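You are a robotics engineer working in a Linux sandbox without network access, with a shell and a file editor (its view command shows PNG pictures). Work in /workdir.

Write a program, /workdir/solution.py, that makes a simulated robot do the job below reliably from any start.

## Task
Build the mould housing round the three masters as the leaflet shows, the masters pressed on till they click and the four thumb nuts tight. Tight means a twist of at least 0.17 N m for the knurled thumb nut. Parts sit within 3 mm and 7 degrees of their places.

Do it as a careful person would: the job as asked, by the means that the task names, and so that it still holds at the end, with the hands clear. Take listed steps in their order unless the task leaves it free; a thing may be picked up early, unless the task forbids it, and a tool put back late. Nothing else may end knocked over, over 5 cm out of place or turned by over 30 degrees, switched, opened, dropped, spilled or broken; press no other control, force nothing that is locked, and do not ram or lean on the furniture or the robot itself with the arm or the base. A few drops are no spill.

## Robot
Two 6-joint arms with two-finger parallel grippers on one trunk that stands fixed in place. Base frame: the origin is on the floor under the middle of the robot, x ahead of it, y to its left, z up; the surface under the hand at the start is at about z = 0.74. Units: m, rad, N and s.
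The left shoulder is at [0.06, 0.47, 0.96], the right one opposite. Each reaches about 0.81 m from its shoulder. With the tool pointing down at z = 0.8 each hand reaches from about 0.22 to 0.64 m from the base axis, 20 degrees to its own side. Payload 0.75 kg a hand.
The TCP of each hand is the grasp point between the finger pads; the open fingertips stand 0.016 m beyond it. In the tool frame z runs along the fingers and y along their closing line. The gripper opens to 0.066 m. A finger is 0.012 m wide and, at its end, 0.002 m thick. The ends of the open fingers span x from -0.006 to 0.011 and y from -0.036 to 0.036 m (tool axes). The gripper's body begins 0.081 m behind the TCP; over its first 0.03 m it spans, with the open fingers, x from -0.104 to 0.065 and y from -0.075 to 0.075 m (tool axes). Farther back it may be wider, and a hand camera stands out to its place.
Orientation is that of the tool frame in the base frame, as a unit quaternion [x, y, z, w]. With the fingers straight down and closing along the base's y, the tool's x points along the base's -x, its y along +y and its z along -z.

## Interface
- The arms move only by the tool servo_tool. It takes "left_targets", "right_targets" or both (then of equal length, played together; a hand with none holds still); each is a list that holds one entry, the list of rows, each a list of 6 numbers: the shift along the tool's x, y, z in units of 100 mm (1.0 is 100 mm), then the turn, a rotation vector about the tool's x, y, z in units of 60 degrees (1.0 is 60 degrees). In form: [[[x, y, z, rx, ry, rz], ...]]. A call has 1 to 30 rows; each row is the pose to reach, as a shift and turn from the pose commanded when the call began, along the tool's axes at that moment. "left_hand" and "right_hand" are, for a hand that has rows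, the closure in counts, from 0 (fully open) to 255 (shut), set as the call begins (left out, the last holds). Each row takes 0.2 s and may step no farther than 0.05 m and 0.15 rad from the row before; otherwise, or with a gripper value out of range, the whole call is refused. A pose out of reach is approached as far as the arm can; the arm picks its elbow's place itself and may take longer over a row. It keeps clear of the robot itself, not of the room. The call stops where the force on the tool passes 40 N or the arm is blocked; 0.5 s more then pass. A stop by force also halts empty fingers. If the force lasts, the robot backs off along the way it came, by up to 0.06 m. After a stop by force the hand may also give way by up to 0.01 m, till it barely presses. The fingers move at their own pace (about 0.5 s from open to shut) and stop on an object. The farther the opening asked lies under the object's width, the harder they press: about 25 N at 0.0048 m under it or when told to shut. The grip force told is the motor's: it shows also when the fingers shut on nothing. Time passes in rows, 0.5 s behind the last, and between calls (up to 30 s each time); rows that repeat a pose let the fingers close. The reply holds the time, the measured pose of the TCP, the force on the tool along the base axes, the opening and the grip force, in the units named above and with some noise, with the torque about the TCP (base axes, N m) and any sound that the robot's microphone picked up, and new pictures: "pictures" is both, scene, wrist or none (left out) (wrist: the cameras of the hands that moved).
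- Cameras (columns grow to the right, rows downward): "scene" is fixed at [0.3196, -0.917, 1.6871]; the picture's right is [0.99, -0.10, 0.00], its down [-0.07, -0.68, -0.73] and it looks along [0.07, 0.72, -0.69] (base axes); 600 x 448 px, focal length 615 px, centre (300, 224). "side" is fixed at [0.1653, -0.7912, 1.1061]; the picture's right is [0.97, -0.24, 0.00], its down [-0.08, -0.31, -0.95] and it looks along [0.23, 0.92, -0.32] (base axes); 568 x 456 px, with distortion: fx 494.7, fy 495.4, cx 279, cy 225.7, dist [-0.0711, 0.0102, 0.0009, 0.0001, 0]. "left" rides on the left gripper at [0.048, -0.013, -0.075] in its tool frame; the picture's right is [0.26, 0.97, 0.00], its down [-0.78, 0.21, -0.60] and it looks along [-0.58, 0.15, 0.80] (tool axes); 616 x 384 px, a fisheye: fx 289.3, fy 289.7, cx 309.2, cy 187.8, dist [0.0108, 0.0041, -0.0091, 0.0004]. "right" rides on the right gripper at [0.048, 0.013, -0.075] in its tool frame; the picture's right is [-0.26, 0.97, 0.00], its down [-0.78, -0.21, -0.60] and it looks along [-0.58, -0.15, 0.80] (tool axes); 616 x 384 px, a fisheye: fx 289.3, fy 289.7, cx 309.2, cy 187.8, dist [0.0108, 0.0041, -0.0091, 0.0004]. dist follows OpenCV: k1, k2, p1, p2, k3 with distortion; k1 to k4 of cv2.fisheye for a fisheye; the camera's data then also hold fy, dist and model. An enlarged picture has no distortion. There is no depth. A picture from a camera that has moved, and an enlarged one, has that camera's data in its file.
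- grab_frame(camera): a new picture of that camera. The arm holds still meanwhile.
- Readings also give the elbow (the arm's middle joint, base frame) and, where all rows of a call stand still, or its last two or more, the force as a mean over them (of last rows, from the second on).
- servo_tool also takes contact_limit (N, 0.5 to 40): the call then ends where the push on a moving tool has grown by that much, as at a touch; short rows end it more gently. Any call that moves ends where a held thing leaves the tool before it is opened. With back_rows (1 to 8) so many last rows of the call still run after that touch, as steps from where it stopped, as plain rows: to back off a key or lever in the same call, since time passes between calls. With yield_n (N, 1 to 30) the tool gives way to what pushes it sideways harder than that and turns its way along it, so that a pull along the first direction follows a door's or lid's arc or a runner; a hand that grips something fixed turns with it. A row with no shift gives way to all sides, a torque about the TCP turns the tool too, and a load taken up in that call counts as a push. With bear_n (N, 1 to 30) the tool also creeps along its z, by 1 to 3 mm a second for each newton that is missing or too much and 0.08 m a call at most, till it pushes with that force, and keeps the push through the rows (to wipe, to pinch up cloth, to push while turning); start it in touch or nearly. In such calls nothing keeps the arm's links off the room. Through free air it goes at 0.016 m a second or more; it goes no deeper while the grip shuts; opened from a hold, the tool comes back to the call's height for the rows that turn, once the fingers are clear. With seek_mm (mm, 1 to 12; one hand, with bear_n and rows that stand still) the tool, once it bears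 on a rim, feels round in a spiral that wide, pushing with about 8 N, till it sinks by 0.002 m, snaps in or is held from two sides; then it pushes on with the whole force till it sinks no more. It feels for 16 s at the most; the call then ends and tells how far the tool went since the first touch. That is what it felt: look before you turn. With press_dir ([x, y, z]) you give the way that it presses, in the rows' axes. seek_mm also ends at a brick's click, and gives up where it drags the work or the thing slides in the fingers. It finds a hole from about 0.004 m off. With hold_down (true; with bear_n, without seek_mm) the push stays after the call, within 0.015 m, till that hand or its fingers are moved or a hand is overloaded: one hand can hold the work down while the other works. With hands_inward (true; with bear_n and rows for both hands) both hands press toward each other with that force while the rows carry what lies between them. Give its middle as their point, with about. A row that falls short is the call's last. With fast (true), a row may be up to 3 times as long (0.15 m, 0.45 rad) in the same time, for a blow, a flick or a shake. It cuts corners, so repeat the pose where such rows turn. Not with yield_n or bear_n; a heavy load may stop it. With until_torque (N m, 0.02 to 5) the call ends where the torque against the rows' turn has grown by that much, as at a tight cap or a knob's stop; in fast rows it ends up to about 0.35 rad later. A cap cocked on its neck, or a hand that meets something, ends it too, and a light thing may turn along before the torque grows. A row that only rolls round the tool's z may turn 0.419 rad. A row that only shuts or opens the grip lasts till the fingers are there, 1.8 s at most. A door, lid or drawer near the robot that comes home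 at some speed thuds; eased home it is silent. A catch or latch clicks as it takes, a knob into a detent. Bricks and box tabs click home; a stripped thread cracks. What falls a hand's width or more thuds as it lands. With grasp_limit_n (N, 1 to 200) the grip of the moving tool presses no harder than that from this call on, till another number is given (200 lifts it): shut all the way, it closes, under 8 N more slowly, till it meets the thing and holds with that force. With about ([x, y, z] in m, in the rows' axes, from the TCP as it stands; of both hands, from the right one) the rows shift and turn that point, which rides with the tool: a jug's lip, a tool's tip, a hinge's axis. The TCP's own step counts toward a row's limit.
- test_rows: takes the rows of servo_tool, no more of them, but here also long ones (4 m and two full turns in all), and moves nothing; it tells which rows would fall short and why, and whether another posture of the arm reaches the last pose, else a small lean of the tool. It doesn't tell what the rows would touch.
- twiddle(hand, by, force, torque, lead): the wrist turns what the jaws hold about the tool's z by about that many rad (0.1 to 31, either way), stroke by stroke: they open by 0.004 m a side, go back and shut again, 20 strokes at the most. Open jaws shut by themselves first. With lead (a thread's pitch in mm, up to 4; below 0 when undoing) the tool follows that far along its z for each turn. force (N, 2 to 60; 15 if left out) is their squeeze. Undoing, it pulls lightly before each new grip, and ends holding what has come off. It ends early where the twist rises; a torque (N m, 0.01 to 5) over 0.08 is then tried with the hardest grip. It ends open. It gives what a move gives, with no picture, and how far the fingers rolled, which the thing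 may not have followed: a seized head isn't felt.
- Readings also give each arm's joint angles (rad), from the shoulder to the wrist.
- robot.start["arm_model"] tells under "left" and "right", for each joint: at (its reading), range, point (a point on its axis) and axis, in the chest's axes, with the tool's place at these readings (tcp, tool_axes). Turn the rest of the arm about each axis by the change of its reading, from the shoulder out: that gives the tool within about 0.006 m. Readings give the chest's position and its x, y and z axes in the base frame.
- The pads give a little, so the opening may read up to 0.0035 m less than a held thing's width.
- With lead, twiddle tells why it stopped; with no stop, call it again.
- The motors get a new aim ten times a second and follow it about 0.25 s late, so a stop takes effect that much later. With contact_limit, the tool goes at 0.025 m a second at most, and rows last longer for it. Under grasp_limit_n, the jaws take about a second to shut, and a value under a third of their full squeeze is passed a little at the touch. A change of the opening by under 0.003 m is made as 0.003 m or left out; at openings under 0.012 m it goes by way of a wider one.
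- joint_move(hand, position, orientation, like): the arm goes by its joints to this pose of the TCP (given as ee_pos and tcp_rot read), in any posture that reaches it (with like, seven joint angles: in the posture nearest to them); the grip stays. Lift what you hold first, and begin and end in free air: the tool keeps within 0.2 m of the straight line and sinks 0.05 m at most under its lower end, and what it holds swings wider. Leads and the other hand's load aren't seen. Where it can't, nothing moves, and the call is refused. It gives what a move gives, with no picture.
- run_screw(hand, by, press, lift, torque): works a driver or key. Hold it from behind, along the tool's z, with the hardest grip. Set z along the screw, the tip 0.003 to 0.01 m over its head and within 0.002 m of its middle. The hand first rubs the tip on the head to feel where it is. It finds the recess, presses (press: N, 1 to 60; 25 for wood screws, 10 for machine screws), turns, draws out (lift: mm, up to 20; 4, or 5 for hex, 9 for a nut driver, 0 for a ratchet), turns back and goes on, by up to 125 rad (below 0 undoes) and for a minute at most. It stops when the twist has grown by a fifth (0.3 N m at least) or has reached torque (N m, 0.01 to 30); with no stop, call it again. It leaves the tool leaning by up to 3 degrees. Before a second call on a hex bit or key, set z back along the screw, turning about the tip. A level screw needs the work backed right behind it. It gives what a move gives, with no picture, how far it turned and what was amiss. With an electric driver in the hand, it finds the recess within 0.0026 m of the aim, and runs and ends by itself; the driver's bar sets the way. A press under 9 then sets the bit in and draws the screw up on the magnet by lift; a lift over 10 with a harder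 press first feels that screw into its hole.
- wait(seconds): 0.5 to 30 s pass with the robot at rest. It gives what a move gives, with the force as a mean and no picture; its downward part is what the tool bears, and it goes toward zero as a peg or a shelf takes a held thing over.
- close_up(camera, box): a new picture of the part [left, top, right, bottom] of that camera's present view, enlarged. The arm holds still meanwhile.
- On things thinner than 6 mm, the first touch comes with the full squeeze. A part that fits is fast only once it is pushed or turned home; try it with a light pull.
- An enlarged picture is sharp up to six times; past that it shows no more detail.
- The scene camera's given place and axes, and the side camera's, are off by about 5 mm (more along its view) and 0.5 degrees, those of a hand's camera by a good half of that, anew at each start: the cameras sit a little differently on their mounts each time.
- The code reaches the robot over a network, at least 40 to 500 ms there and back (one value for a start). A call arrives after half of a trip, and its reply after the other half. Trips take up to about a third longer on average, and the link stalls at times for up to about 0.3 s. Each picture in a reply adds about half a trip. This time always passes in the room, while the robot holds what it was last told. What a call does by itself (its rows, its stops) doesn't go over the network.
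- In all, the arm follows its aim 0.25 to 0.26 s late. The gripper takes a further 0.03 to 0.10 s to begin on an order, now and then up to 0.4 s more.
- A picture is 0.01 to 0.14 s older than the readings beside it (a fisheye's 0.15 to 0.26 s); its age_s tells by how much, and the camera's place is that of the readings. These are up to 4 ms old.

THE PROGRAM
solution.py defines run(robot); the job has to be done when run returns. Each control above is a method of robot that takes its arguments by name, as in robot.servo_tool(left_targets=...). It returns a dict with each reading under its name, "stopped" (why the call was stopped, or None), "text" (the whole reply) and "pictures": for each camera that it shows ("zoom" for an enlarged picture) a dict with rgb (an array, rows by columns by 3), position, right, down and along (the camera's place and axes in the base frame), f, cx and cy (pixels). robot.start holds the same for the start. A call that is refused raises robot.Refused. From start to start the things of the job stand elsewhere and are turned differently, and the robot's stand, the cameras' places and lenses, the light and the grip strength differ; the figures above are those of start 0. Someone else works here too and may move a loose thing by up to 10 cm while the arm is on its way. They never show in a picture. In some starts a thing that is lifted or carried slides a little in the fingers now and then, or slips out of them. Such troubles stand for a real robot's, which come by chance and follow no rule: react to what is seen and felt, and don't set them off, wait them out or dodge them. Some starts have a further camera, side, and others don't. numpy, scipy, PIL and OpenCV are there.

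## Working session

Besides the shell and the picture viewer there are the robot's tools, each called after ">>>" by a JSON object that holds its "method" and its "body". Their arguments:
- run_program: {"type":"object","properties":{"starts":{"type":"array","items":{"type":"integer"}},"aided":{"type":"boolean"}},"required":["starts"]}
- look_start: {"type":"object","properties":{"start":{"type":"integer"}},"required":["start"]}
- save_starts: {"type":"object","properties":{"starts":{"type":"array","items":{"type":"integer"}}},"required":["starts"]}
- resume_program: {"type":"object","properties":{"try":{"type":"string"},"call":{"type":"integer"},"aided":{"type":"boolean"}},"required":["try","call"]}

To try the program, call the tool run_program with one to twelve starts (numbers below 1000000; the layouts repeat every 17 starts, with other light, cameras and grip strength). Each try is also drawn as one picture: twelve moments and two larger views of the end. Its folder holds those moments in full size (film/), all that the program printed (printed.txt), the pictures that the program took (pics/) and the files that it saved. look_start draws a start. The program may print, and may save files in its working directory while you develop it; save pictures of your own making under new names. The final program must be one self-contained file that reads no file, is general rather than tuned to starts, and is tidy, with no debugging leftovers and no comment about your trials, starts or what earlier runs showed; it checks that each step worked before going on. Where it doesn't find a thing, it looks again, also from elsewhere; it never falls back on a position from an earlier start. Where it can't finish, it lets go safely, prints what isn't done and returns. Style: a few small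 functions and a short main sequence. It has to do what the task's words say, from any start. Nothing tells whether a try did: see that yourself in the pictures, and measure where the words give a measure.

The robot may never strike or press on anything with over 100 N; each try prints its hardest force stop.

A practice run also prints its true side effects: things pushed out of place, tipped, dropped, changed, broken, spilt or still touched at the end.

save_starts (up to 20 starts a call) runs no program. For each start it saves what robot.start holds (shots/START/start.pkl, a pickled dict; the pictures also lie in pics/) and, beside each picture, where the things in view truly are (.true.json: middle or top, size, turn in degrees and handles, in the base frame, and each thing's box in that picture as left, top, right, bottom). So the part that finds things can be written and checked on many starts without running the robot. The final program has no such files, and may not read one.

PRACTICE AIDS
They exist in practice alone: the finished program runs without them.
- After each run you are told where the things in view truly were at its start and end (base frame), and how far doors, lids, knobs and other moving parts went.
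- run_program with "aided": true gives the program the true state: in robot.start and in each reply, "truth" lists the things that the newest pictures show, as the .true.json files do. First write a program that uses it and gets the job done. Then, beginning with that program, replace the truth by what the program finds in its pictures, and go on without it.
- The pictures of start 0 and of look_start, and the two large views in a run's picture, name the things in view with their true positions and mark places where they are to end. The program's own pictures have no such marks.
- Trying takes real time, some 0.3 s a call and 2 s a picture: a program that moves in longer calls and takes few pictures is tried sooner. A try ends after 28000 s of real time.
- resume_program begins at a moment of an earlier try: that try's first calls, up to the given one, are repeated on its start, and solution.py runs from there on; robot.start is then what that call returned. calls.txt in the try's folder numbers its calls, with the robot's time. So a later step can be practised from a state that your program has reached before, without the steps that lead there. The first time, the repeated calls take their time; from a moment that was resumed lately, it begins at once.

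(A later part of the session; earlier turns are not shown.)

```bash
cd /workdir; ls src dev exp; wc -l src/*.py; cat mk.sh
```

```text
dev:
an1.py
ba.py
cal0.py
cal1.py
common.py
dyn1.py
dyn2.py
dyn3.py
dyn4.py
dyn5.py
ed.py
fing0.py
fing1.py
hand0.py
ins.py
kin0.py
lag.py
lag2.py
leaf.py
lg.sh
mk_layouts.py
montage.py
mosaic.py
nuts.py
o.py
parts0.py
parts1.py
plate0.py
plate1.py
plot.py
rate.py
rel.py
show9.py
show_sv.py
stiff.py
strokes.py
sv.py
t_cal.py
t_cal2.py
t_cal3.py
t_cal4.py
t_egg.py
t_fake.py
t_find.py
t_flat.py
t_hold.py
t_maps.py
t_mos.py
t_plan.py
t_seq.py
t_slab.py
t_slab2.py
t_sup.py
t_track.py
t_w.py
tile.py
truths.py
walls.py

exp:
lib.py
old
p1.py
p2.py
p3.py
q1.py
q2.py

src:
a_math.py
ba_shapes.py
bb_kit.py
c_vision.py
d_arm.py
e_calib.py
f_scene.py
g_bench.py
h_plan.py
i_find.py
j_hands.py
k_nuts.py
m_main.py
   126 src/a_math.py
   132 src/ba_shapes.py
   146 src/bb_kit.py
   225 src/c_vision.py
   185 src/d_arm.py
    98 src/e_calib.py
    91 src/f_scene.py
   166 src/g_bench.py
   203 src/h_plan.py
   178 src/i_find.py
   419 src/j_hands.py
   177 src/k_nuts.py
   174 src/m_main.py
  2320 total
#!/bin/bash
# ./mk.sh ["python statements appended"]
cd /workdir; cat src/[a-p]*.py exp/lib.py > solution.py; echo "$1" >> solution.py; python3 -m py_compile solution.py && echo built
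```

```bash
cd /workdir; grep -n "^def \|^class \|^    def " src/*.py
```

```text
src/a_math.py:16:class Trouble(Exception):
src/a_math.py:22:def unit(v):
src/a_math.py:27:def pose(p=(0, 0, 0), R=np.eye(3)):
src/a_math.py:35:def shift(x=0.0, y=0.0, z=0.0):
src/a_math.py:39:def turn(vector):
src/a_math.py:44:def rot_x(a):
src/a_math.py:48:def rot_y(a):
src/a_math.py:52:def rot_z(a):
src/a_math.py:56:def inv(T):
src/a_math.py:61:def apply(T, points):
src/a_math.py:68:def about(point, T):
src/a_math.py:73:def to_vector(T):
src/a_math.py:79:def from_vector(v):
src/a_math.py:83:def tidied(T):
src/a_math.py:88:def between(A, B, shares):
src/a_math.py:93:def gap(A, B):
src/a_math.py:99:def swing(a, b):
src/a_math.py:104:def wrap(a, period=2 * np.pi):
src/a_math.py:108:def best_of(options):
src/a_math.py:113:def doubt(shift_mm, turn_deg):
src/a_math.py:118:def sliding(spread):
src/a_math.py:123:def seen_from(T, spread):
src/ba_shapes.py:5:class Solid:
src/ba_shapes.py:8:    def __init__(self, points):
src/ba_shapes.py:15:    def distance(self, points):
src/ba_shapes.py:18:    def skin(self, step):
src/ba_shapes.py:28:    def hides(self, eye, points, grow):
src/ba_shapes.py:48:def edge_points(starts, ends, faces, others, kind, tone, step):
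src/ba_shapes.py:64:def loft(rings, tone="any", step=1.5 * MM, foot=True):
src/ba_shapes.py:77:def mark(ring, facing=1, tone="any", step=1.5 * MM):
src/ba_shapes.py:84:def ring(outline, z, at=(0, 0)):
src/ba_shapes.py:90:def circle(radius, sides=36):
src/ba_shapes.py:95:def oblong(x, y, corner=0.0):
src/ba_shapes.py:104:def prism(outline, low, high, at=(0, 0)):
src/ba_shapes.py:108:def lathe(profile, sides=36, at=(0, 0)):
src/ba_shapes.py:112:class Shape:
src/ba_shapes.py:115:    def __init__(self, edges, bodies):
src/ba_shapes.py:120:    def distance(self, points):
src/ba_shapes.py:124:    def skin(self, step):
src/ba_shapes.py:128:    def hides(self, eye, points, grow):
src/bb_kit.py:11:def plate_shape():
src/bb_kit.py:27:def master_shape(tone, *pieces):
src/bb_kit.py:34:def post_shape():
src/bb_kit.py:42:def wall_shape(half_length):
src/bb_kit.py:47:def frame_shape():
src/bb_kit.py:56:def nut_shape():
src/bb_kit.py:62:def finger_rings(half_opening, side):
src/bb_kit.py:72:def block(x, y, z):
src/bb_kit.py:77:def finger_shape(half_opening):
src/bb_kit.py:83:def palm_shape():
src/bb_kit.py:96:def grasps(width, points, angles, spin=0, roll=0, risk=0):
src/bb_kit.py:103:class Kind:
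src/bb_kit.py:106:    def __init__(self, name, shape, tone, spins, flips, rests, holds, topple=0, leans=()):
src/bb_kit.py:116:    def grounded(self, T):
src/bb_kit.py:120:def wall_kind(name, half_length, places):
src/c_vision.py:8:class View:
src/c_vision.py:11:    def __init__(self, picture):
src/c_vision.py:23:    def smooth(self):
src/c_vision.py:27:    def white(self):
src/c_vision.py:31:    def bend(self, a):
src/c_vision.py:37:    def project(self, points):
src/c_vision.py:46:    def pixels(self, points):
src/c_vision.py:49:    def rays(self, pixels):
src/c_vision.py:59:    def ground(self, pixels, height):
src/c_vision.py:64:    def inside(self, pixels, margin=3):
src/c_vision.py:67:    def sample(self, pixels, image=None):
src/c_vision.py:73:    def shows(self, grid, screens=()):
src/c_vision.py:79:    def slope(self, tone, blur):
src/c_vision.py:87:    def clear(self, points, screens=(), grow=1.0 * MM):
src/c_vision.py:96:def tone_level(colours, tone):
src/c_vision.py:109:def visible_edges(view, shape, T, screens=(), limit=500):
src/c_vision.py:132:def edge_strength(view, edges, at, normal, reach):
src/c_vision.py:146:def edge_peaks(strength, count=4):
src/c_vision.py:156:def edge_rates(view, T, points, normal):
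src/c_vision.py:165:class Fit:
src/c_vision.py:168:    def __init__(self, T, support=0.0, count=0, information=None):
src/c_vision.py:173:def fit_pose(views, shape, T, spread, screens=(), reaches=(14, 7, 4)):
src/c_vision.py:205:def slid(views, shape, T, slides, blur, screens=()):
src/c_vision.py:220:def nudged(view, shape, guesses, reach):
src/d_arm.py:14:def forward(shoulder, q):
src/d_arm.py:22:def backward(shoulder, T):
src/d_arm.py:34:def corrected(shoulder, T, errors):
src/d_arm.py:39:def hand_down(p, roll=0.0, lean=0.0, heading=0.0):
src/d_arm.py:44:class Arm:
src/d_arm.py:47:    def __init__(self, bench, name):
src/d_arm.py:59:    def listen(self, reply):
src/d_arm.py:63:    def take(self, reply):
src/d_arm.py:68:    def corrected(self, T):
src/d_arm.py:72:    def tool(self):
src/d_arm.py:76:    def target(self):
src/d_arm.py:80:    def width(self):
src/d_arm.py:84:    def load(self):
src/d_arm.py:88:    def holding(self):
src/d_arm.py:92:    def fingers(self):
src/d_arm.py:95:    def joints(self, T):
src/d_arm.py:98:    def slack(self, T):
src/d_arm.py:104:    def play(self, poses, opening=None, fast=False):
src/d_arm.py:124:    def drive(self, joints, opening=None, fast=False):
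src/d_arm.py:127:    def follow(self, poses, opening=None, rest=1, free=True, fast=False):
src/d_arm.py:139:    def rates(self, point):
src/d_arm.py:145:    def grip(self, opening):
src/d_arm.py:148:    def zero(self):
src/d_arm.py:155:    def way(self, start, end, step=0.04, angle=0.13):
src/d_arm.py:168:    def view(self, reply, camera):
src/d_arm.py:176:    def look(self, points=None, margin=12):
src/e_calib.py:9:def spot_plate(view, grain=3 * MM):
src/e_calib.py:33:def sight_plate(view, guess):
src/e_calib.py:42:def fit_fingers(arm, views):
src/e_calib.py:55:class Calibration:
src/e_calib.py:60:    def __init__(self, arms, plate):
src/e_calib.py:66:    def plate(self):
src/e_calib.py:70:    def eye(first, errors):
src/e_calib.py:73:    def add(self, arm, view, fit):
src/e_calib.py:78:    def misses(self, x):
src/e_calib.py:88:    def solve(self):
src/f_scene.py:13:def fittings_shape():
src/f_scene.py:25:class Thing:
src/f_scene.py:26:    def __init__(self, kind, T):
src/f_scene.py:30:    def corners(self):
src/f_scene.py:34:def ground_height(x, y):
src/f_scene.py:40:class Relief:
src/f_scene.py:45:    def __init__(self, board, plate, things, leaflet_edge, blind):
src/f_scene.py:61:    def cells(self, points):
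src/f_scene.py:65:    def stamp(self, points):
src/f_scene.py:68:    def dropped(self, shape, T):
src/f_scene.py:73:    def room(self, poses, points):
src/f_scene.py:85:def hand_points(half_opening):
src/g_bench.py:5:class Bench:
src/g_bench.py:8:    def __init__(self, robot):
src/g_bench.py:14:    def shapes(self, without=None):
src/g_bench.py:17:    def move_plate(self, T, without=None):
src/g_bench.py:23:    def other(self, arm):
src/g_bench.py:26:    def relief(self, *without, also=()):
src/g_bench.py:31:    def leaflet_edge(self):
src/g_bench.py:41:def screens(bench, T, thing=None):
src/g_bench.py:48:def load_points(arm):
src/g_bench.py:55:def hand_gap(tool, half_opening, poses):
src/g_bench.py:61:def rest_pose(arm):
src/g_bench.py:65:def raised(arm, T, height):
src/g_bench.py:72:def route(bench, arm, goal):
src/g_bench.py:94:def travel(bench, arm, goal, opening=None):
src/g_bench.py:100:def park(bench, arm):
src/g_bench.py:107:def viewpoints(bench, arm, point, distances, leans=(0, 20, 40)):
src/g_bench.py:118:def find_plate(bench, arm):
src/g_bench.py:135:def calibrate(bench, arm, count=8):
src/g_bench.py:158:def overview(bench, arm, x, y, distance=0.3):
src/h_plan.py:8:class Slot:
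src/h_plan.py:11:    def __init__(self, kind, x, y, z, entry, yaw=0):
src/h_plan.py:17:def sits(bench, thing, slot):
src/h_plan.py:24:def strain(arm, relief, poses, widths, rise=30 * MM, short=0):
src/h_plan.py:43:def standing(thing):
src/h_plan.py:47:def skewed(thing, poses, angle):
src/h_plan.py:54:def pick_costs(bench, relief, thing):
src/h_plan.py:62:def free_spots(bench, relief, shun=None, count=9):
src/h_plan.py:79:def stances(kind):
src/h_plan.py:94:def hands_apart(kind):
src/h_plan.py:107:class Plan:
src/h_plan.py:110:    def __init__(self, bench, thing, slot, detour=False):
src/h_plan.py:118:    def seating(self, arm, grasps, widths):
src/h_plan.py:124:    def add_stops(self):
src/h_plan.py:141:    def meetings(self, giver, grasps):
src/h_plan.py:163:    def first_grasp(self):
src/h_plan.py:176:    def next_move(self, arm):
src/h_plan.py:195:def leaflet():
src/i_find.py:9:def hues(view, points):
src/i_find.py:17:def tinted(views, kind, T, covers):
src/i_find.py:24:def likeness(view, grid, grounds):
src/i_find.py:38:def best_views(views, point, count=4):
src/i_find.py:49:class Survey:
src/i_find.py:52:    def __init__(self, bench):
src/i_find.py:59:    def add(self, views):
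src/i_find.py:67:    def places(self, kind, count):
src/i_find.py:79:    def fit(self, kind, T):
src/i_find.py:92:    def examine(self, kind, place):
src/i_find.py:102:    def refind(self, kind, T):
src/i_find.py:107:    def accept(self, kind, fit, least=SURE_MATCH):
src/i_find.py:115:    def search(self, kind, hints, again):
src/i_find.py:137:def missing(bench, kind):
src/i_find.py:141:def settled(bench, kind, T):
src/i_find.py:149:def look_round(bench, point):
src/i_find.py:160:def take_stock(bench, afresh=False):
src/j_hands.py:5:class Approach:
src/j_hands.py:10:    def __init__(self, arm, goal, points=(FINGERTIP,), axis=UP):
src/j_hands.py:16:    def miss(self):
src/j_hands.py:20:    def height(self):
src/j_hands.py:24:    def stray(self):
src/j_hands.py:28:    def floor(self):
src/j_hands.py:34:    def lag(self):
src/j_hands.py:37:    def command(self, changes):
src/j_hands.py:41:    def step(self, rise, gain=0.6):
src/j_hands.py:50:    def push(self, force, rows=1):
src/j_hands.py:56:    def ease(self):
src/j_hands.py:62:    def swoop(self, level, opening=None):
src/j_hands.py:69:    def sink(self, level, step=3 * MM, leeway=np.inf):
src/j_hands.py:85:    def line_up(self, tolerance, tries=7):
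src/j_hands.py:91:    def climb(self, level, step=8 * MM):
src/j_hands.py:100:def match(views, shape, T, spread, covers, turns):
src/j_hands.py:112:def right_way_up(view, T, covers):
src/j_hands.py:121:def sight(bench, arm, thing, spread, turns=(np.eye(4),), least=GOOD_MATCH):
src/j_hands.py:136:def sight_lying(bench, arm, thing):
src/j_hands.py:148:def the_frame(bench):
src/j_hands.py:153:def track_frame(bench, views, spread=2 * MM, turns=(np.eye(4),)):
src/j_hands.py:163:def plate_under_frame(bench, views):
src/j_hands.py:172:def track_plate(bench, views, spread=2 * MM, turns=(np.eye(4),)):
src/j_hands.py:184:def picture_of_slot(bench, arm, slot):
src/j_hands.py:189:def look_at_slot(bench, arm, slot):
src/j_hands.py:197:def inspect(bench, arm):
src/j_hands.py:207:def close_on(arm, thing, like, number):
src/j_hands.py:220:def pick(bench, arm, thing, skew, like, number):
src/j_hands.py:247:def let_go(bench, arm, spare=SPARE):
src/j_hands.py:257:def bring(bench, arm, T):
src/j_hands.py:263:def unveiling(arm, T, point):
src/j_hands.py:272:def lowering(bench, arm, T, short=0):
src/j_hands.py:281:def put_down(bench, arm, T):
src/j_hands.py:293:def hand_over(bench, giver, T, like, number):
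src/j_hands.py:315:def off_thread(bench, arm, slot, touching):
src/j_hands.py:328:def onto_stud(bench, arm, slot, seat):
src/j_hands.py:342:def into_slot(approach, slot, leniency):
src/j_hands.py:351:def insert(bench, arm, slot, seat):
src/j_hands.py:377:def clicked(bench):
src/j_hands.py:382:def push_till_click(bench, approach, most):
src/j_hands.py:393:def prodding(arm, relief, point, leans):
src/j_hands.py:401:def press_home(bench, thing):
src/k_nuts.py:10:def longest_run(flags):
src/k_nuts.py:15:def stroke_arc(bench, arm, thing, step=2.5 * DEG):
src/k_nuts.py:37:def holding_poses(bench, arm):
src/k_nuts.py:50:def hold_down(bench, arm, sweep):
src/k_nuts.py:70:class Strokes:
src/k_nuts.py:73:    def __init__(self, bench, arm, slot):
src/k_nuts.py:80:    def pose(self, at):
src/k_nuts.py:83:    def look(self):
src/k_nuts.py:87:    def arrive(self):
src/k_nuts.py:94:    def move(self, end, opening=None, press=0.0):
src/k_nuts.py:103:    def regrip(self):
src/k_nuts.py:122:    def stroke(self, angle):
src/k_nuts.py:134:    def turn(self, angle):
src/k_nuts.py:145:    def tighten(self):
src/k_nuts.py:160:    def leave(self):
src/k_nuts.py:165:def screw_down(bench, slot):
src/m_main.py:5:def get_ready(bench):
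src/m_main.py:17:def loose(bench, kind):
src/m_main.py:21:def fit_between_posts(bench, slot):
src/m_main.py:29:def move_aside(bench, thing):
src/m_main.py:39:def fetch_early(bench):
src/m_main.py:51:def make_room(bench, thing):
src/m_main.py:58:def carry(bench, thing, slot):
src/m_main.py:82:def seat(bench, slot):
src/m_main.py:103:def fill(bench, slot):
src/m_main.py:118:def set_aside(bench, arm):
src/m_main.py:132:def free_hands(bench):
src/m_main.py:146:def persist(bench, step, *arguments, tries=7):
src/m_main.py:165:def run(robot):
```

```bash
cd /workdir; cat src/j_hands.py
```

```text
# ---------------------------------------------------------------- fine motions

class Approach:
    """Toward a goal along a line in short steps, steered by the readings so that given points keep to that line."""

    EASE = np.array([1.3, 2, 3, 10, 10, 12]) * 1e-3

    def __init__(self, arm, goal, points=(FINGERTIP,), axis=UP):
        self.arm, self.goal, self.points, self.axis = arm, goal, np.array(points), axis
        self.focus, self.at_ease = self.points.mean(0), None
        self.across = np.eye(3) - np.outer(axis, axis)

    @property
    def miss(self):
        return (apply(self.goal, self.focus) - apply(self.arm.tool, self.focus)) @ self.across

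    @property
    def height(self):
        return (apply(self.arm.tool, self.focus) - apply(self.goal, self.focus)) @ self.axis

    @property
    def stray(self):
        return np.linalg.norm((apply(self.arm.tool, self.points) - apply(self.goal, self.points)) @ self.across, axis=1).max()

    @property
    def floor(self):
        """The lowest level, from just under the goal upward, that the joints allow."""
        levels = np.arange(-5, 20) * MM
        return levels[np.argmax(self.arm.slack(pose(np.outer(levels, self.axis)) @ self.goal) > 0.025)]

    @property
    def lag(self):
        return self.arm.joints(self.arm.target) - self.arm.joints(self.arm.tool)

    def command(self, changes):
        if not self.arm.drive(self.arm.joints(self.arm.target) + changes):
            raise Trouble("the " + self.arm.name + " arm was stopped")

    def step(self, rise, gain=0.6):
        """Move along the line; sideways it is mostly the wrist that steers, as it has the least friction."""
        along, rates = np.eye(3) - self.across, self.arm.rates(self.focus)
        miss = np.r_[self.miss, to_vector(self.goal @ inv(self.arm.tool))[3:]]
        care = (np.kron(np.diag([1, 0]), self.across / (0.3 * MM) ** 2 + along / (2 * MM) ** 2)
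                + np.kron(np.diag([0, 1]), self.across / (0.45 * DEG) ** 2 + along / (0.15 * DEG) ** 2))
        steer = np.linalg.solve(rates.T @ care @ rates + np.diag(self.EASE ** -2), rates.T @ care @ miss)
        self.command(gain * steer + np.linalg.solve(rates, np.r_[rise * self.axis, 0, 0, 0]))

    def push(self, force, rows=1):
        """Have the joints' springs add a force to what the hand bears on."""
        if self.at_ease is None:
            self.at_ease = self.lag
        self.command(np.outer(np.arange(1, rows + 1) / rows, force @ self.arm.rates(self.focus)[:3] / STIFFNESS))

    def ease(self):
        """Take the push off again, slowly."""
        if self.at_ease is not None:
            self.command(np.outer(np.linspace(0.2, 1, 5), self.at_ease - self.lag))
        self.at_ease = None

    def swoop(self, level, opening=None):
        """Go to a level without steering."""
        end = pose(level * self.axis) @ self.goal
        count = int(max(gap(self.arm.tool, end) / np.array([10 * MM, 0.1]))) + 2
        if not self.arm.follow(between(self.arm.tool, end, np.arange(1, count + 1) / count), opening):
            raise Trouble("the " + self.arm.name + " arm was stopped")

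    def sink(self, level, step=3 * MM, leeway=np.inf):
        """Go on to a level, pausing to line up when farther than leeway off; tells whether nothing was in the way."""
        mark, idle, pauses, free = self.height, 0, 8, np.clip(self.arm.load, 1.5, 4)
        while self.height > level + 0.7 * MM:
            touching = self.arm.load > free + 2
            pause = pauses > 0 and self.stray > leeway and not touching
            drop = 0 if pause else np.clip(self.height - level, 1.2 * MM, step)
            self.step(-drop, 0.2 if touching else 0.7 if pause else 0.6)
            idle, pauses = idle + drop, pauses - pause
            if self.height < mark - 0.8 * MM:
                mark, idle, free = self.height, 0, min(max(self.arm.load, 1.5), free + 0.5)
            if self.arm.load > free + 8 or idle > 5 * MM and self.arm.load > free + 3.5 or idle > 16 * MM:
                self.step(idle + 2 * MM, 0)
                return False
        return True

    def line_up(self, tolerance, tries=7):
        for _ in range(tries):
            if self.stray < tolerance:
                break
            self.step(0, 0.7)

    def climb(self, level, step=8 * MM):
        for _ in range(20):
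            if self.height > level:
                break
            self.step(step if self.arm.load > -2 else min(step, 4.5 * MM))


# ---------------------------------------------------------------- picking and placing

def match(views, shape, T, spread, covers, turns):
    """Fit a shape near a pose, searching a little wider, and in these turns, if it does not match well at once."""
    fit = fit_pose(views, shape, T, spread, covers, (24, 14, 7, 4))
    if fit.support >= FAIR_MATCH:
        return fit
    variances, axes = np.linalg.eigh(spread[:3, :3])
    slides = np.mgrid[0:1, -8:9, -8:9].reshape(3, -1).T * 0.5 * np.sqrt(variances) @ (T[:3, :3] @ axes).T
    starts = [slid(views, shape, T @ turned, slides, 4, covers)[1] for turned in turns]
    fits = [fit_pose(views, shape, start, spread, covers, (14, 7, 4)) for start in starts]
    return best_of([(fit.support + 0.05, fit)] + [(other.support, other) for other in fits])[1]


def right_way_up(view, T, covers):
    """A nut's pose, turned over if it is the other side that shows; the rim of the collar tells them apart."""
    plain = T if T[:3, 2] @ (view.T - T)[:3, 3] > 0 else T @ OVERTURN
    top, bottom = (fit_pose([view], NUT.shape, U, doubt(0.7, 1), covers, (7, 4)) for U in (plain, plain @ OVERTURN))
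    rim = fit_pose([view], COLLAR, bottom.T @ OVERTURN, doubt(0.4, 0.1), covers, (7, 4))
    shown = bottom.T if bottom.support + rim.support > top.support + 0.24 else top.T
    return T if shown[:3, 2] @ T[:3, 2] > 0 else shown


def sight(bench, arm, thing, spread, turns=(np.eye(4),), least=GOOD_MATCH):
    """Refine a thing's pose in a new picture; tells whether it matched."""
    view = arm.look(thing.corners, 25)
    if arm.held is thing:
        thing.T = arm.tool @ arm.hold
    covers = screens(bench, thing.T, thing)
    fit = match([view], thing.kind.shape, thing.T, spread, covers, turns)
    if thing.kind is NUT and thing.slot is None:
        fit.T = right_way_up(view, fit.T, covers)
    debug_fit(bench, arm, view, thing, fit)
    if fit.support > least:
        thing.T = fit.T
    return fit.support > least


def sight_lying(bench, arm, thing):
    """Refine the pose of a thing that lies somewhere."""
    rise, tilt = gap(settled(bench, thing.kind, thing.T), thing.T)
    level, axis = rise < 7 * MM and tilt < 2 * DEG, thing.T[:3, 2]
    turns = inv(thing.T) @ about(thing.T[:3, 3], rot_z(np.array([0, -15, 15, -30, 30]) * DEG)) @ thing.T
    spread = doubt((3, 3, 0.75), (1.5, 1.5, 5)) if level else doubt((3, 3, 2.5), 5)
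    if not sight(bench, arm, thing, seen_from(thing.T, spread), turns):
        raise Trouble("the " + thing.kind.name + " is not where it was")
    if level and thing.T[:3, 2] @ axis < 0:
        thing.T = settled(bench, thing.kind, thing.T)


def the_frame(bench):
    """The frame, once it is built in."""
    return next((thing for thing in bench.things if thing.kind is FRAME and thing.slot), None)


def track_frame(bench, views, spread=2 * MM, turns=(np.eye(4),)):
    """Take the whole housing to stand where its frame is seen."""
    frame = the_frame(bench)
    fit = match(views, FRAME.shape, frame.T, sliding(spread), bench.shapes(frame), turns)
    debug_plate(bench, views[-1], fit, bench.shapes(frame), FRAME.shape)
    if fit.trusted:
        bench.move_plate(fit.T @ inv(frame.T) @ bench.plate)
    return fit


def plate_under_frame(bench, views):
    """The plate's best fit within the play that the frame has on the studs."""
    centred = bench.plate @ shift(*apply(inv(bench.plate), the_frame(bench).T[:3, 3])[:2])
    starts = [bench.plate] + [centred @ shift(x, y) for x in (-MM, MM) for y in (-MM, MM)]
    fits = [fit_pose(views, PLATE, T, sliding(MM), bench.shapes(), (7, 4)) for T in starts]
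    options = [(fit.support + 0.04 * (fit is fits[0]), fit) for fit in fits if gap(fit.T, centred)[0] < 2.6 * MM]
    return best_of(options + [(0, Fit(bench.plate))])[1]


def track_plate(bench, views, spread=2 * MM, turns=(np.eye(4),)):
    """Measure anew where the plate stands, as it can slide."""
    frame = the_frame(bench)
    rough = track_frame(bench, views, spread, turns) if frame else Fit(bench.plate)
    fit = plate_under_frame(bench, views) if rough.trusted else match(views, PLATE, bench.plate, sliding(spread), bench.shapes(), turns)
    debug_plate(bench, views[-1], fit, bench.shapes(), PLATE)
    if fit.trusted:
        bench.move_plate(fit.T, frame if rough.trusted else None)
    if max(rough.support, fit.support) < GOOD_MATCH and (rough if frame else fit).count > 40:
        raise Trouble("the base plate is not where it was")


def picture_of_slot(bench, arm, slot):
    size = np.maximum(slot.kind.half[:2].max(), 35 * MM) / MM
    return arm.look(apply(bench.plate, slot.T[:3, 3]) + block((-size, size), (-size, size), (-35, 0)))


def look_at_slot(bench, arm, slot):
    """Track the plate by what shows of it round a slot, and by a wide picture too if that is little."""
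    views = [picture_of_slot(bench, arm, slot)]
    if len(visible_edges(views[0], PLATE, bench.plate, bench.shapes())[0]) < 70:
        views.append(arm.look())
    track_plate(bench, views)


def inspect(bench, arm):
    """Measure how the part sits in the fingers."""
    thing = arm.held
    thing.T = arm.tool @ arm.hold
    turns = inv(arm.hold) @ about(PINCH, rot_y(np.array([0, -10, 10, -20, 20, -32, 32]) * DEG)) @ arm.hold
    if not arm.holding or not sight(bench, arm, thing, seen_from(arm.hold, doubt((1.5, 0.4, 1.5), (1, 4, 1))), turns):
        raise Trouble("the " + thing.kind.name + " is not seen in the hand")
    arm.hold = inv(arm.tool) @ thing.T


def close_on(arm, thing, like, number):
    """Shut the fingers on a thing, which comes to lie square and midway between them."""
    kind = thing.kind
    arm.grip(0)
    arm.grip(0)
    if abs(arm.width + 1.5 * MM - kind.widths[number]) > 3.5 * MM:
        raise Trouble("the fingers missed the " + kind.name)
    hold = inv(arm.tool) @ thing.T @ kind.likes[like]
    pinch = hold @ kind.grasps[number] @ pose(PINCH)
    squared = about(pinch[:3, 3], swing(pinch[:3, 1], (0, 1, 0)))
    arm.held, arm.hold = thing, shift(y=-pinch[1, 3]) @ squared @ hold


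def pick(bench, arm, thing, skew, like, number):
    """Take a part up; tells whether it did, as it does not if the part is seen to lie the other way up."""
    kind = thing.kind
    expected = thing.T @ kind.likes[like]
    park(bench, bench.other(arm))
    top = thing.corners[:, 2].max() - apply(expected @ kind.grasps[number], FINGERTIP)[2]
    travel(bench, arm, raised(arm, skewed(thing, expected @ kind.grasps[number], skew), top + 18 * MM), kind.widths[number] + 2 * SPARE)
    sight_lying(bench, arm, thing)
    turns = gap(thing.T @ kind.likes, expected)[1]
    if turns.min() > 120 * DEG:
        return False
    like = turns.argmin()
    approach = Approach(arm, skewed(thing, thing.T @ kind.likes[like] @ kind.grasps[number], skew))
    approach.swoop(top + 4 * MM)
    approach.sink(6 * MM, 6 * MM)
    approach.sink(0 if top > 4 * MM else -3 * MM)
    if approach.height > 3 * MM:
        approach.swoop(top + 18 * MM)
        raise Trouble("the fingers cannot get round the " + kind.name)
    approach.line_up(1.2 * MM, 3)
    close_on(arm, thing, like, number)
    approach.climb(14 * MM if kind in WALLS else 4 * MM)
    approach.swoop(35 * MM)
    inspect(bench, arm)
    return True


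def let_go(bench, arm, spare=SPARE):
    """Open the fingers and draw them up clear of the part."""
    thing, approach = arm.held, Approach(arm, arm.tool)
    thing.T, arm.held = arm.tool @ arm.hold, None
    arm.follow(arm.tool[None], arm.width + 1.5 * MM + 2 * spare, 2)
    top = thing.corners[:, 2].max() - apply(arm.tool, FINGERTIP)[2]
    approach.climb(min(top, 12 * MM))
    approach.swoop(top + 20 * MM)


def bring(bench, arm, T):
    """Carry the part to a pose and see how it sits in the fingers."""
    travel(bench, arm, T @ inv(arm.hold))
    inspect(bench, arm)


def unveiling(arm, T, point):
    """A pose of the held part, moved aside as far as it takes for the camera to see a point past it."""
    camera = inv(arm.hold) @ arm.eye
    for U in pose(np.outer(np.arange(0, 36, 5) * MM, unit((T @ camera)[:3, 1] * (1, 1, 0)))) @ T:
        if arm.slack(U @ inv(arm.hold)) > 0.02 and not arm.held.kind.shape.hides(camera[:3, 3], apply(inv(U), [point]), 3 * MM)[0]:
            return U
    return T


def lowering(bench, arm, T, short=0):
    """The approach that takes the held part down to a pose, steered by its lowest points."""
    goal, corners = T @ inv(arm.hold), arm.held.kind.shape.corners
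    if gap(arm.tool, goal)[1] > 7 * DEG and strain(arm, bench.relief(), goal[None], arm.width - 3 * MM, short=short)[0] == np.inf:
        raise Trouble("the " + arm.held.kind.name + " has turned in the fingers")
    heights = apply(T, corners)[:, 2]
    return Approach(arm, goal, apply(arm.hold, corners[heights < heights.min() + 2 * MM]))


def put_down(bench, arm, T):
    bring(bench, arm, shift(z=20 * MM) @ T)
    thing, approach = arm.held, lowering(bench, arm, T)
    approach.swoop(7 * MM)
    approach.sink(-4 * MM)
    if approach.height > 5 * MM:
        raise Trouble("the " + thing.kind.name + " does not get down to the board")
    let_go(bench, arm)
    thing.T = settled(bench, thing.kind, thing.T)
    sight_lying(bench, arm, thing)


def hand_over(bench, giver, T, like, number):
    """Pass a wall to the other hand in the air."""
    taker, thing = bench.other(giver), giver.held
    grasp = thing.kind.likes[like] @ thing.kind.grasps[number]
    bring(bench, giver, T)
    travel(bench, taker, thing.T @ grasp @ shift(z=-45 * MM), 24 * MM)
    sight(bench, taker, thing, doubt(1.5, 1))
    goal = thing.T @ grasp
    approach = Approach(taker, goal, axis=-goal[:3, 2])
    approach.swoop(8 * MM)
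    approach.line_up(2 * MM, 3)
    approach.swoop(0)
    approach.line_up(1 * MM, 4)
    close_on(taker, thing, like, number)
    giver.held = None
    giver.grip(giver.width + 21 * MM)
    Approach(giver, giver.tool, axis=-giver.tool[:3, 2]).swoop(50 * MM)
    park(bench, giver)
    inspect(bench, taker)
    return taker


def off_thread(bench, arm, slot, touching):
    """How far the held nut is seen from where the thread takes it; standing on the stud tells how far away it is."""
    inspect(bench, arm)
    track_frame(bench, [picture_of_slot(bench, arm, slot)])
    top, goal = (apply(T, NUT.half * UP) for T in (arm.held.T, bench.plate @ slot.T))
    line = unit(top - (arm.tool @ arm.eye)[:3, 3])
    debug_thread(bench, arm, top - goal, line, touching)
    if touching:
        farther = np.clip(((goal - top)[2] + slot.entry) / min(line[2], -0.3), -1.5 * MM, 1.5 * MM)
        arm.hold = inv(arm.tool) @ pose(farther * line) @ arm.held.T
    return np.linalg.norm(np.cross(top - goal, line))


def onto_stud(bench, arm, slot, seat):
    """Lower the nut onto its stud and aim anew till it is seen to have dropped onto the thread; tells whether it did."""
    off_thread(bench, arm, slot, False)
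    for attempt in range(4):
        approach = lowering(bench, arm, bench.plate @ seat)
        approach.climb(slot.entry + 1.5 * MM, 2.5 * MM)
        approach.line_up(0.5 * MM)
        touching = not approach.sink(-4.3 * MM, 1.5 * MM, 0.8 * MM)
        debug_step(approach, "touch")
        if off_thread(bench, arm, slot, touching) < (0.7 + 0.1 * attempt) * MM:
            return True
    return False


def into_slot(approach, slot, leniency):
    """Lower a part into its slot; tells whether it got so far down that it will slide the rest."""
    floor = approach.floor if slot.slide else -5 * MM
    if approach.sink(slot.entry - 4 * MM, 1.5 * MM):
        approach.sink(min(max(floor + 5 * MM, 6 * MM), slot.entry), 7 * MM)
        approach.sink(floor, 2.5 * MM)
    return approach.height < max(floor + 7.2 * MM, 4.5 * MM * (slot.kind in WALLS)) + leniency


def insert(bench, arm, slot, seat):
    """Set the part into its slot, lifting it and aiming anew each time it catches."""
    bench.sounds.clear()
    nut, holds = slot.kind is NUT, []
    for attempt in range(4 if nut else 8):
        aside = rot_z(2.4 * attempt)[:3, 0] * 0.45 * MM * np.sqrt(max(attempt - 1, 0))
        above = shift(z=slot.entry + 20 * MM) @ bench.plate @ seat
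        bring(bench, arm, unveiling(arm, above, apply(bench.plate, seat[:3, 3]) - 5 * MM * UP) if nut else above)
        holds.append(arm.hold)
        if slot.kind in WALLS and gap(holds[0], arm.hold)[1] > 8 * DEG:
            raise Trouble("the " + slot.kind.name + " has turned in the fingers")
        look_at_slot(bench, arm, slot)
        approach = lowering(bench, arm, pose(aside) @ bench.plate @ seat, slot.slide)
        approach.swoop(slot.entry + 10 * MM)
        approach.sink(slot.entry + 2.5 * MM, 2 * MM)
        approach.line_up(0.5 * MM)
        debug_step(approach, "gate")
        done = onto_stud(bench, arm, slot, seat) if nut else into_slot(approach, slot, 0.25 * MM * attempt)
        debug_step(approach, "end")
        if done:
            return approach
        approach.climb(slot.entry + 3 * MM)
        approach.swoop(slot.entry + 20 * MM)
    raise Trouble("the " + slot.kind.name + " does not go in")


def clicked(bench):
    """Whether a master was heard to go home, and not to come off again."""
    return bench.sounds[-1:] in (["snap"], ["click"])


def push_till_click(bench, approach, most):
    """Push down harder and harder, and sideways against the way that the master tips, till it clicks or slips."""
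    lowest = approach.height - 3 * MM
    for _ in range(most // 4 + 3):
        if clicked(bench) or approach.height < lowest or np.linalg.norm(approach.miss) > 5 * MM:
            break
        approach.push(0.5 * approach.miss / MM - np.clip(most - approach.arm.load, 0, 4) * UP)
        debug_step(approach, "press")
    approach.ease()


def prodding(arm, relief, point, leans):
    """Poses of the shut hand with its tip on a point, and how badly each suits a push straight down."""
    turns = rot_z(np.arange(24)[:, None] * 15 * DEG) @ rot_y(np.pi + np.r_[0, leans, np.negative(leans)] * DEG)
    poses = pose(point) @ turns.reshape(-1, 4, 4) @ pose(-FINGERTIP)
    askew = abs(np.cross(unit((point - arm.shoulder) * (1, 1, 0)), poses[:, :3, 2])[:, 2])
    return poses, strain(arm, relief, shift(z=5 * MM) @ poses, 0) + 8 * askew


def press_home(bench, thing):
    """Press a master on with the shut fingers on its top."""
    kind, relief, top = thing.kind, bench.relief(thing), thing.kind.half[2] * UP
    poses, costs = map(np.array, zip(*(prodding(arm, relief, apply(thing.T, top), (10, 20, 30, 40)) for arm in bench.arms)))
    costs += 8 * (1 + poses[..., 2, 2]) + [np.dot((3, 0.15), gap(arm.tool, poses[0])) for arm in bench.arms]
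    side, number = np.unravel_index(costs.argmin(), costs.shape)
    arm, hold = bench.arms[side], pose(-apply(thing.T, top)) @ poses[side, number]
    park(bench, bench.other(arm))
    travel(bench, arm, shift(z=22 * MM) @ poses[side, number], 30 * MM)
    if not sight(bench, arm, thing, doubt((1.5, 1.5, 0.3), (1.5, 1.5, 0.01 if kind.round else 2))):
        raise Trouble("the " + kind.name + " is not seen on its peg")
    approach = Approach(arm, pose(apply(thing.T, top)) @ hold)
    approach.swoop(13 * MM, 0)
    approach.sink(5.5 * MM)
    approach.line_up(0.5 * MM, 4)
    approach.sink(-3 * MM, 2 * MM)
    push_till_click(bench, approach, 32)
    approach.climb(approach.height + 3 * MM)
    approach.swoop(25 * MM)
```

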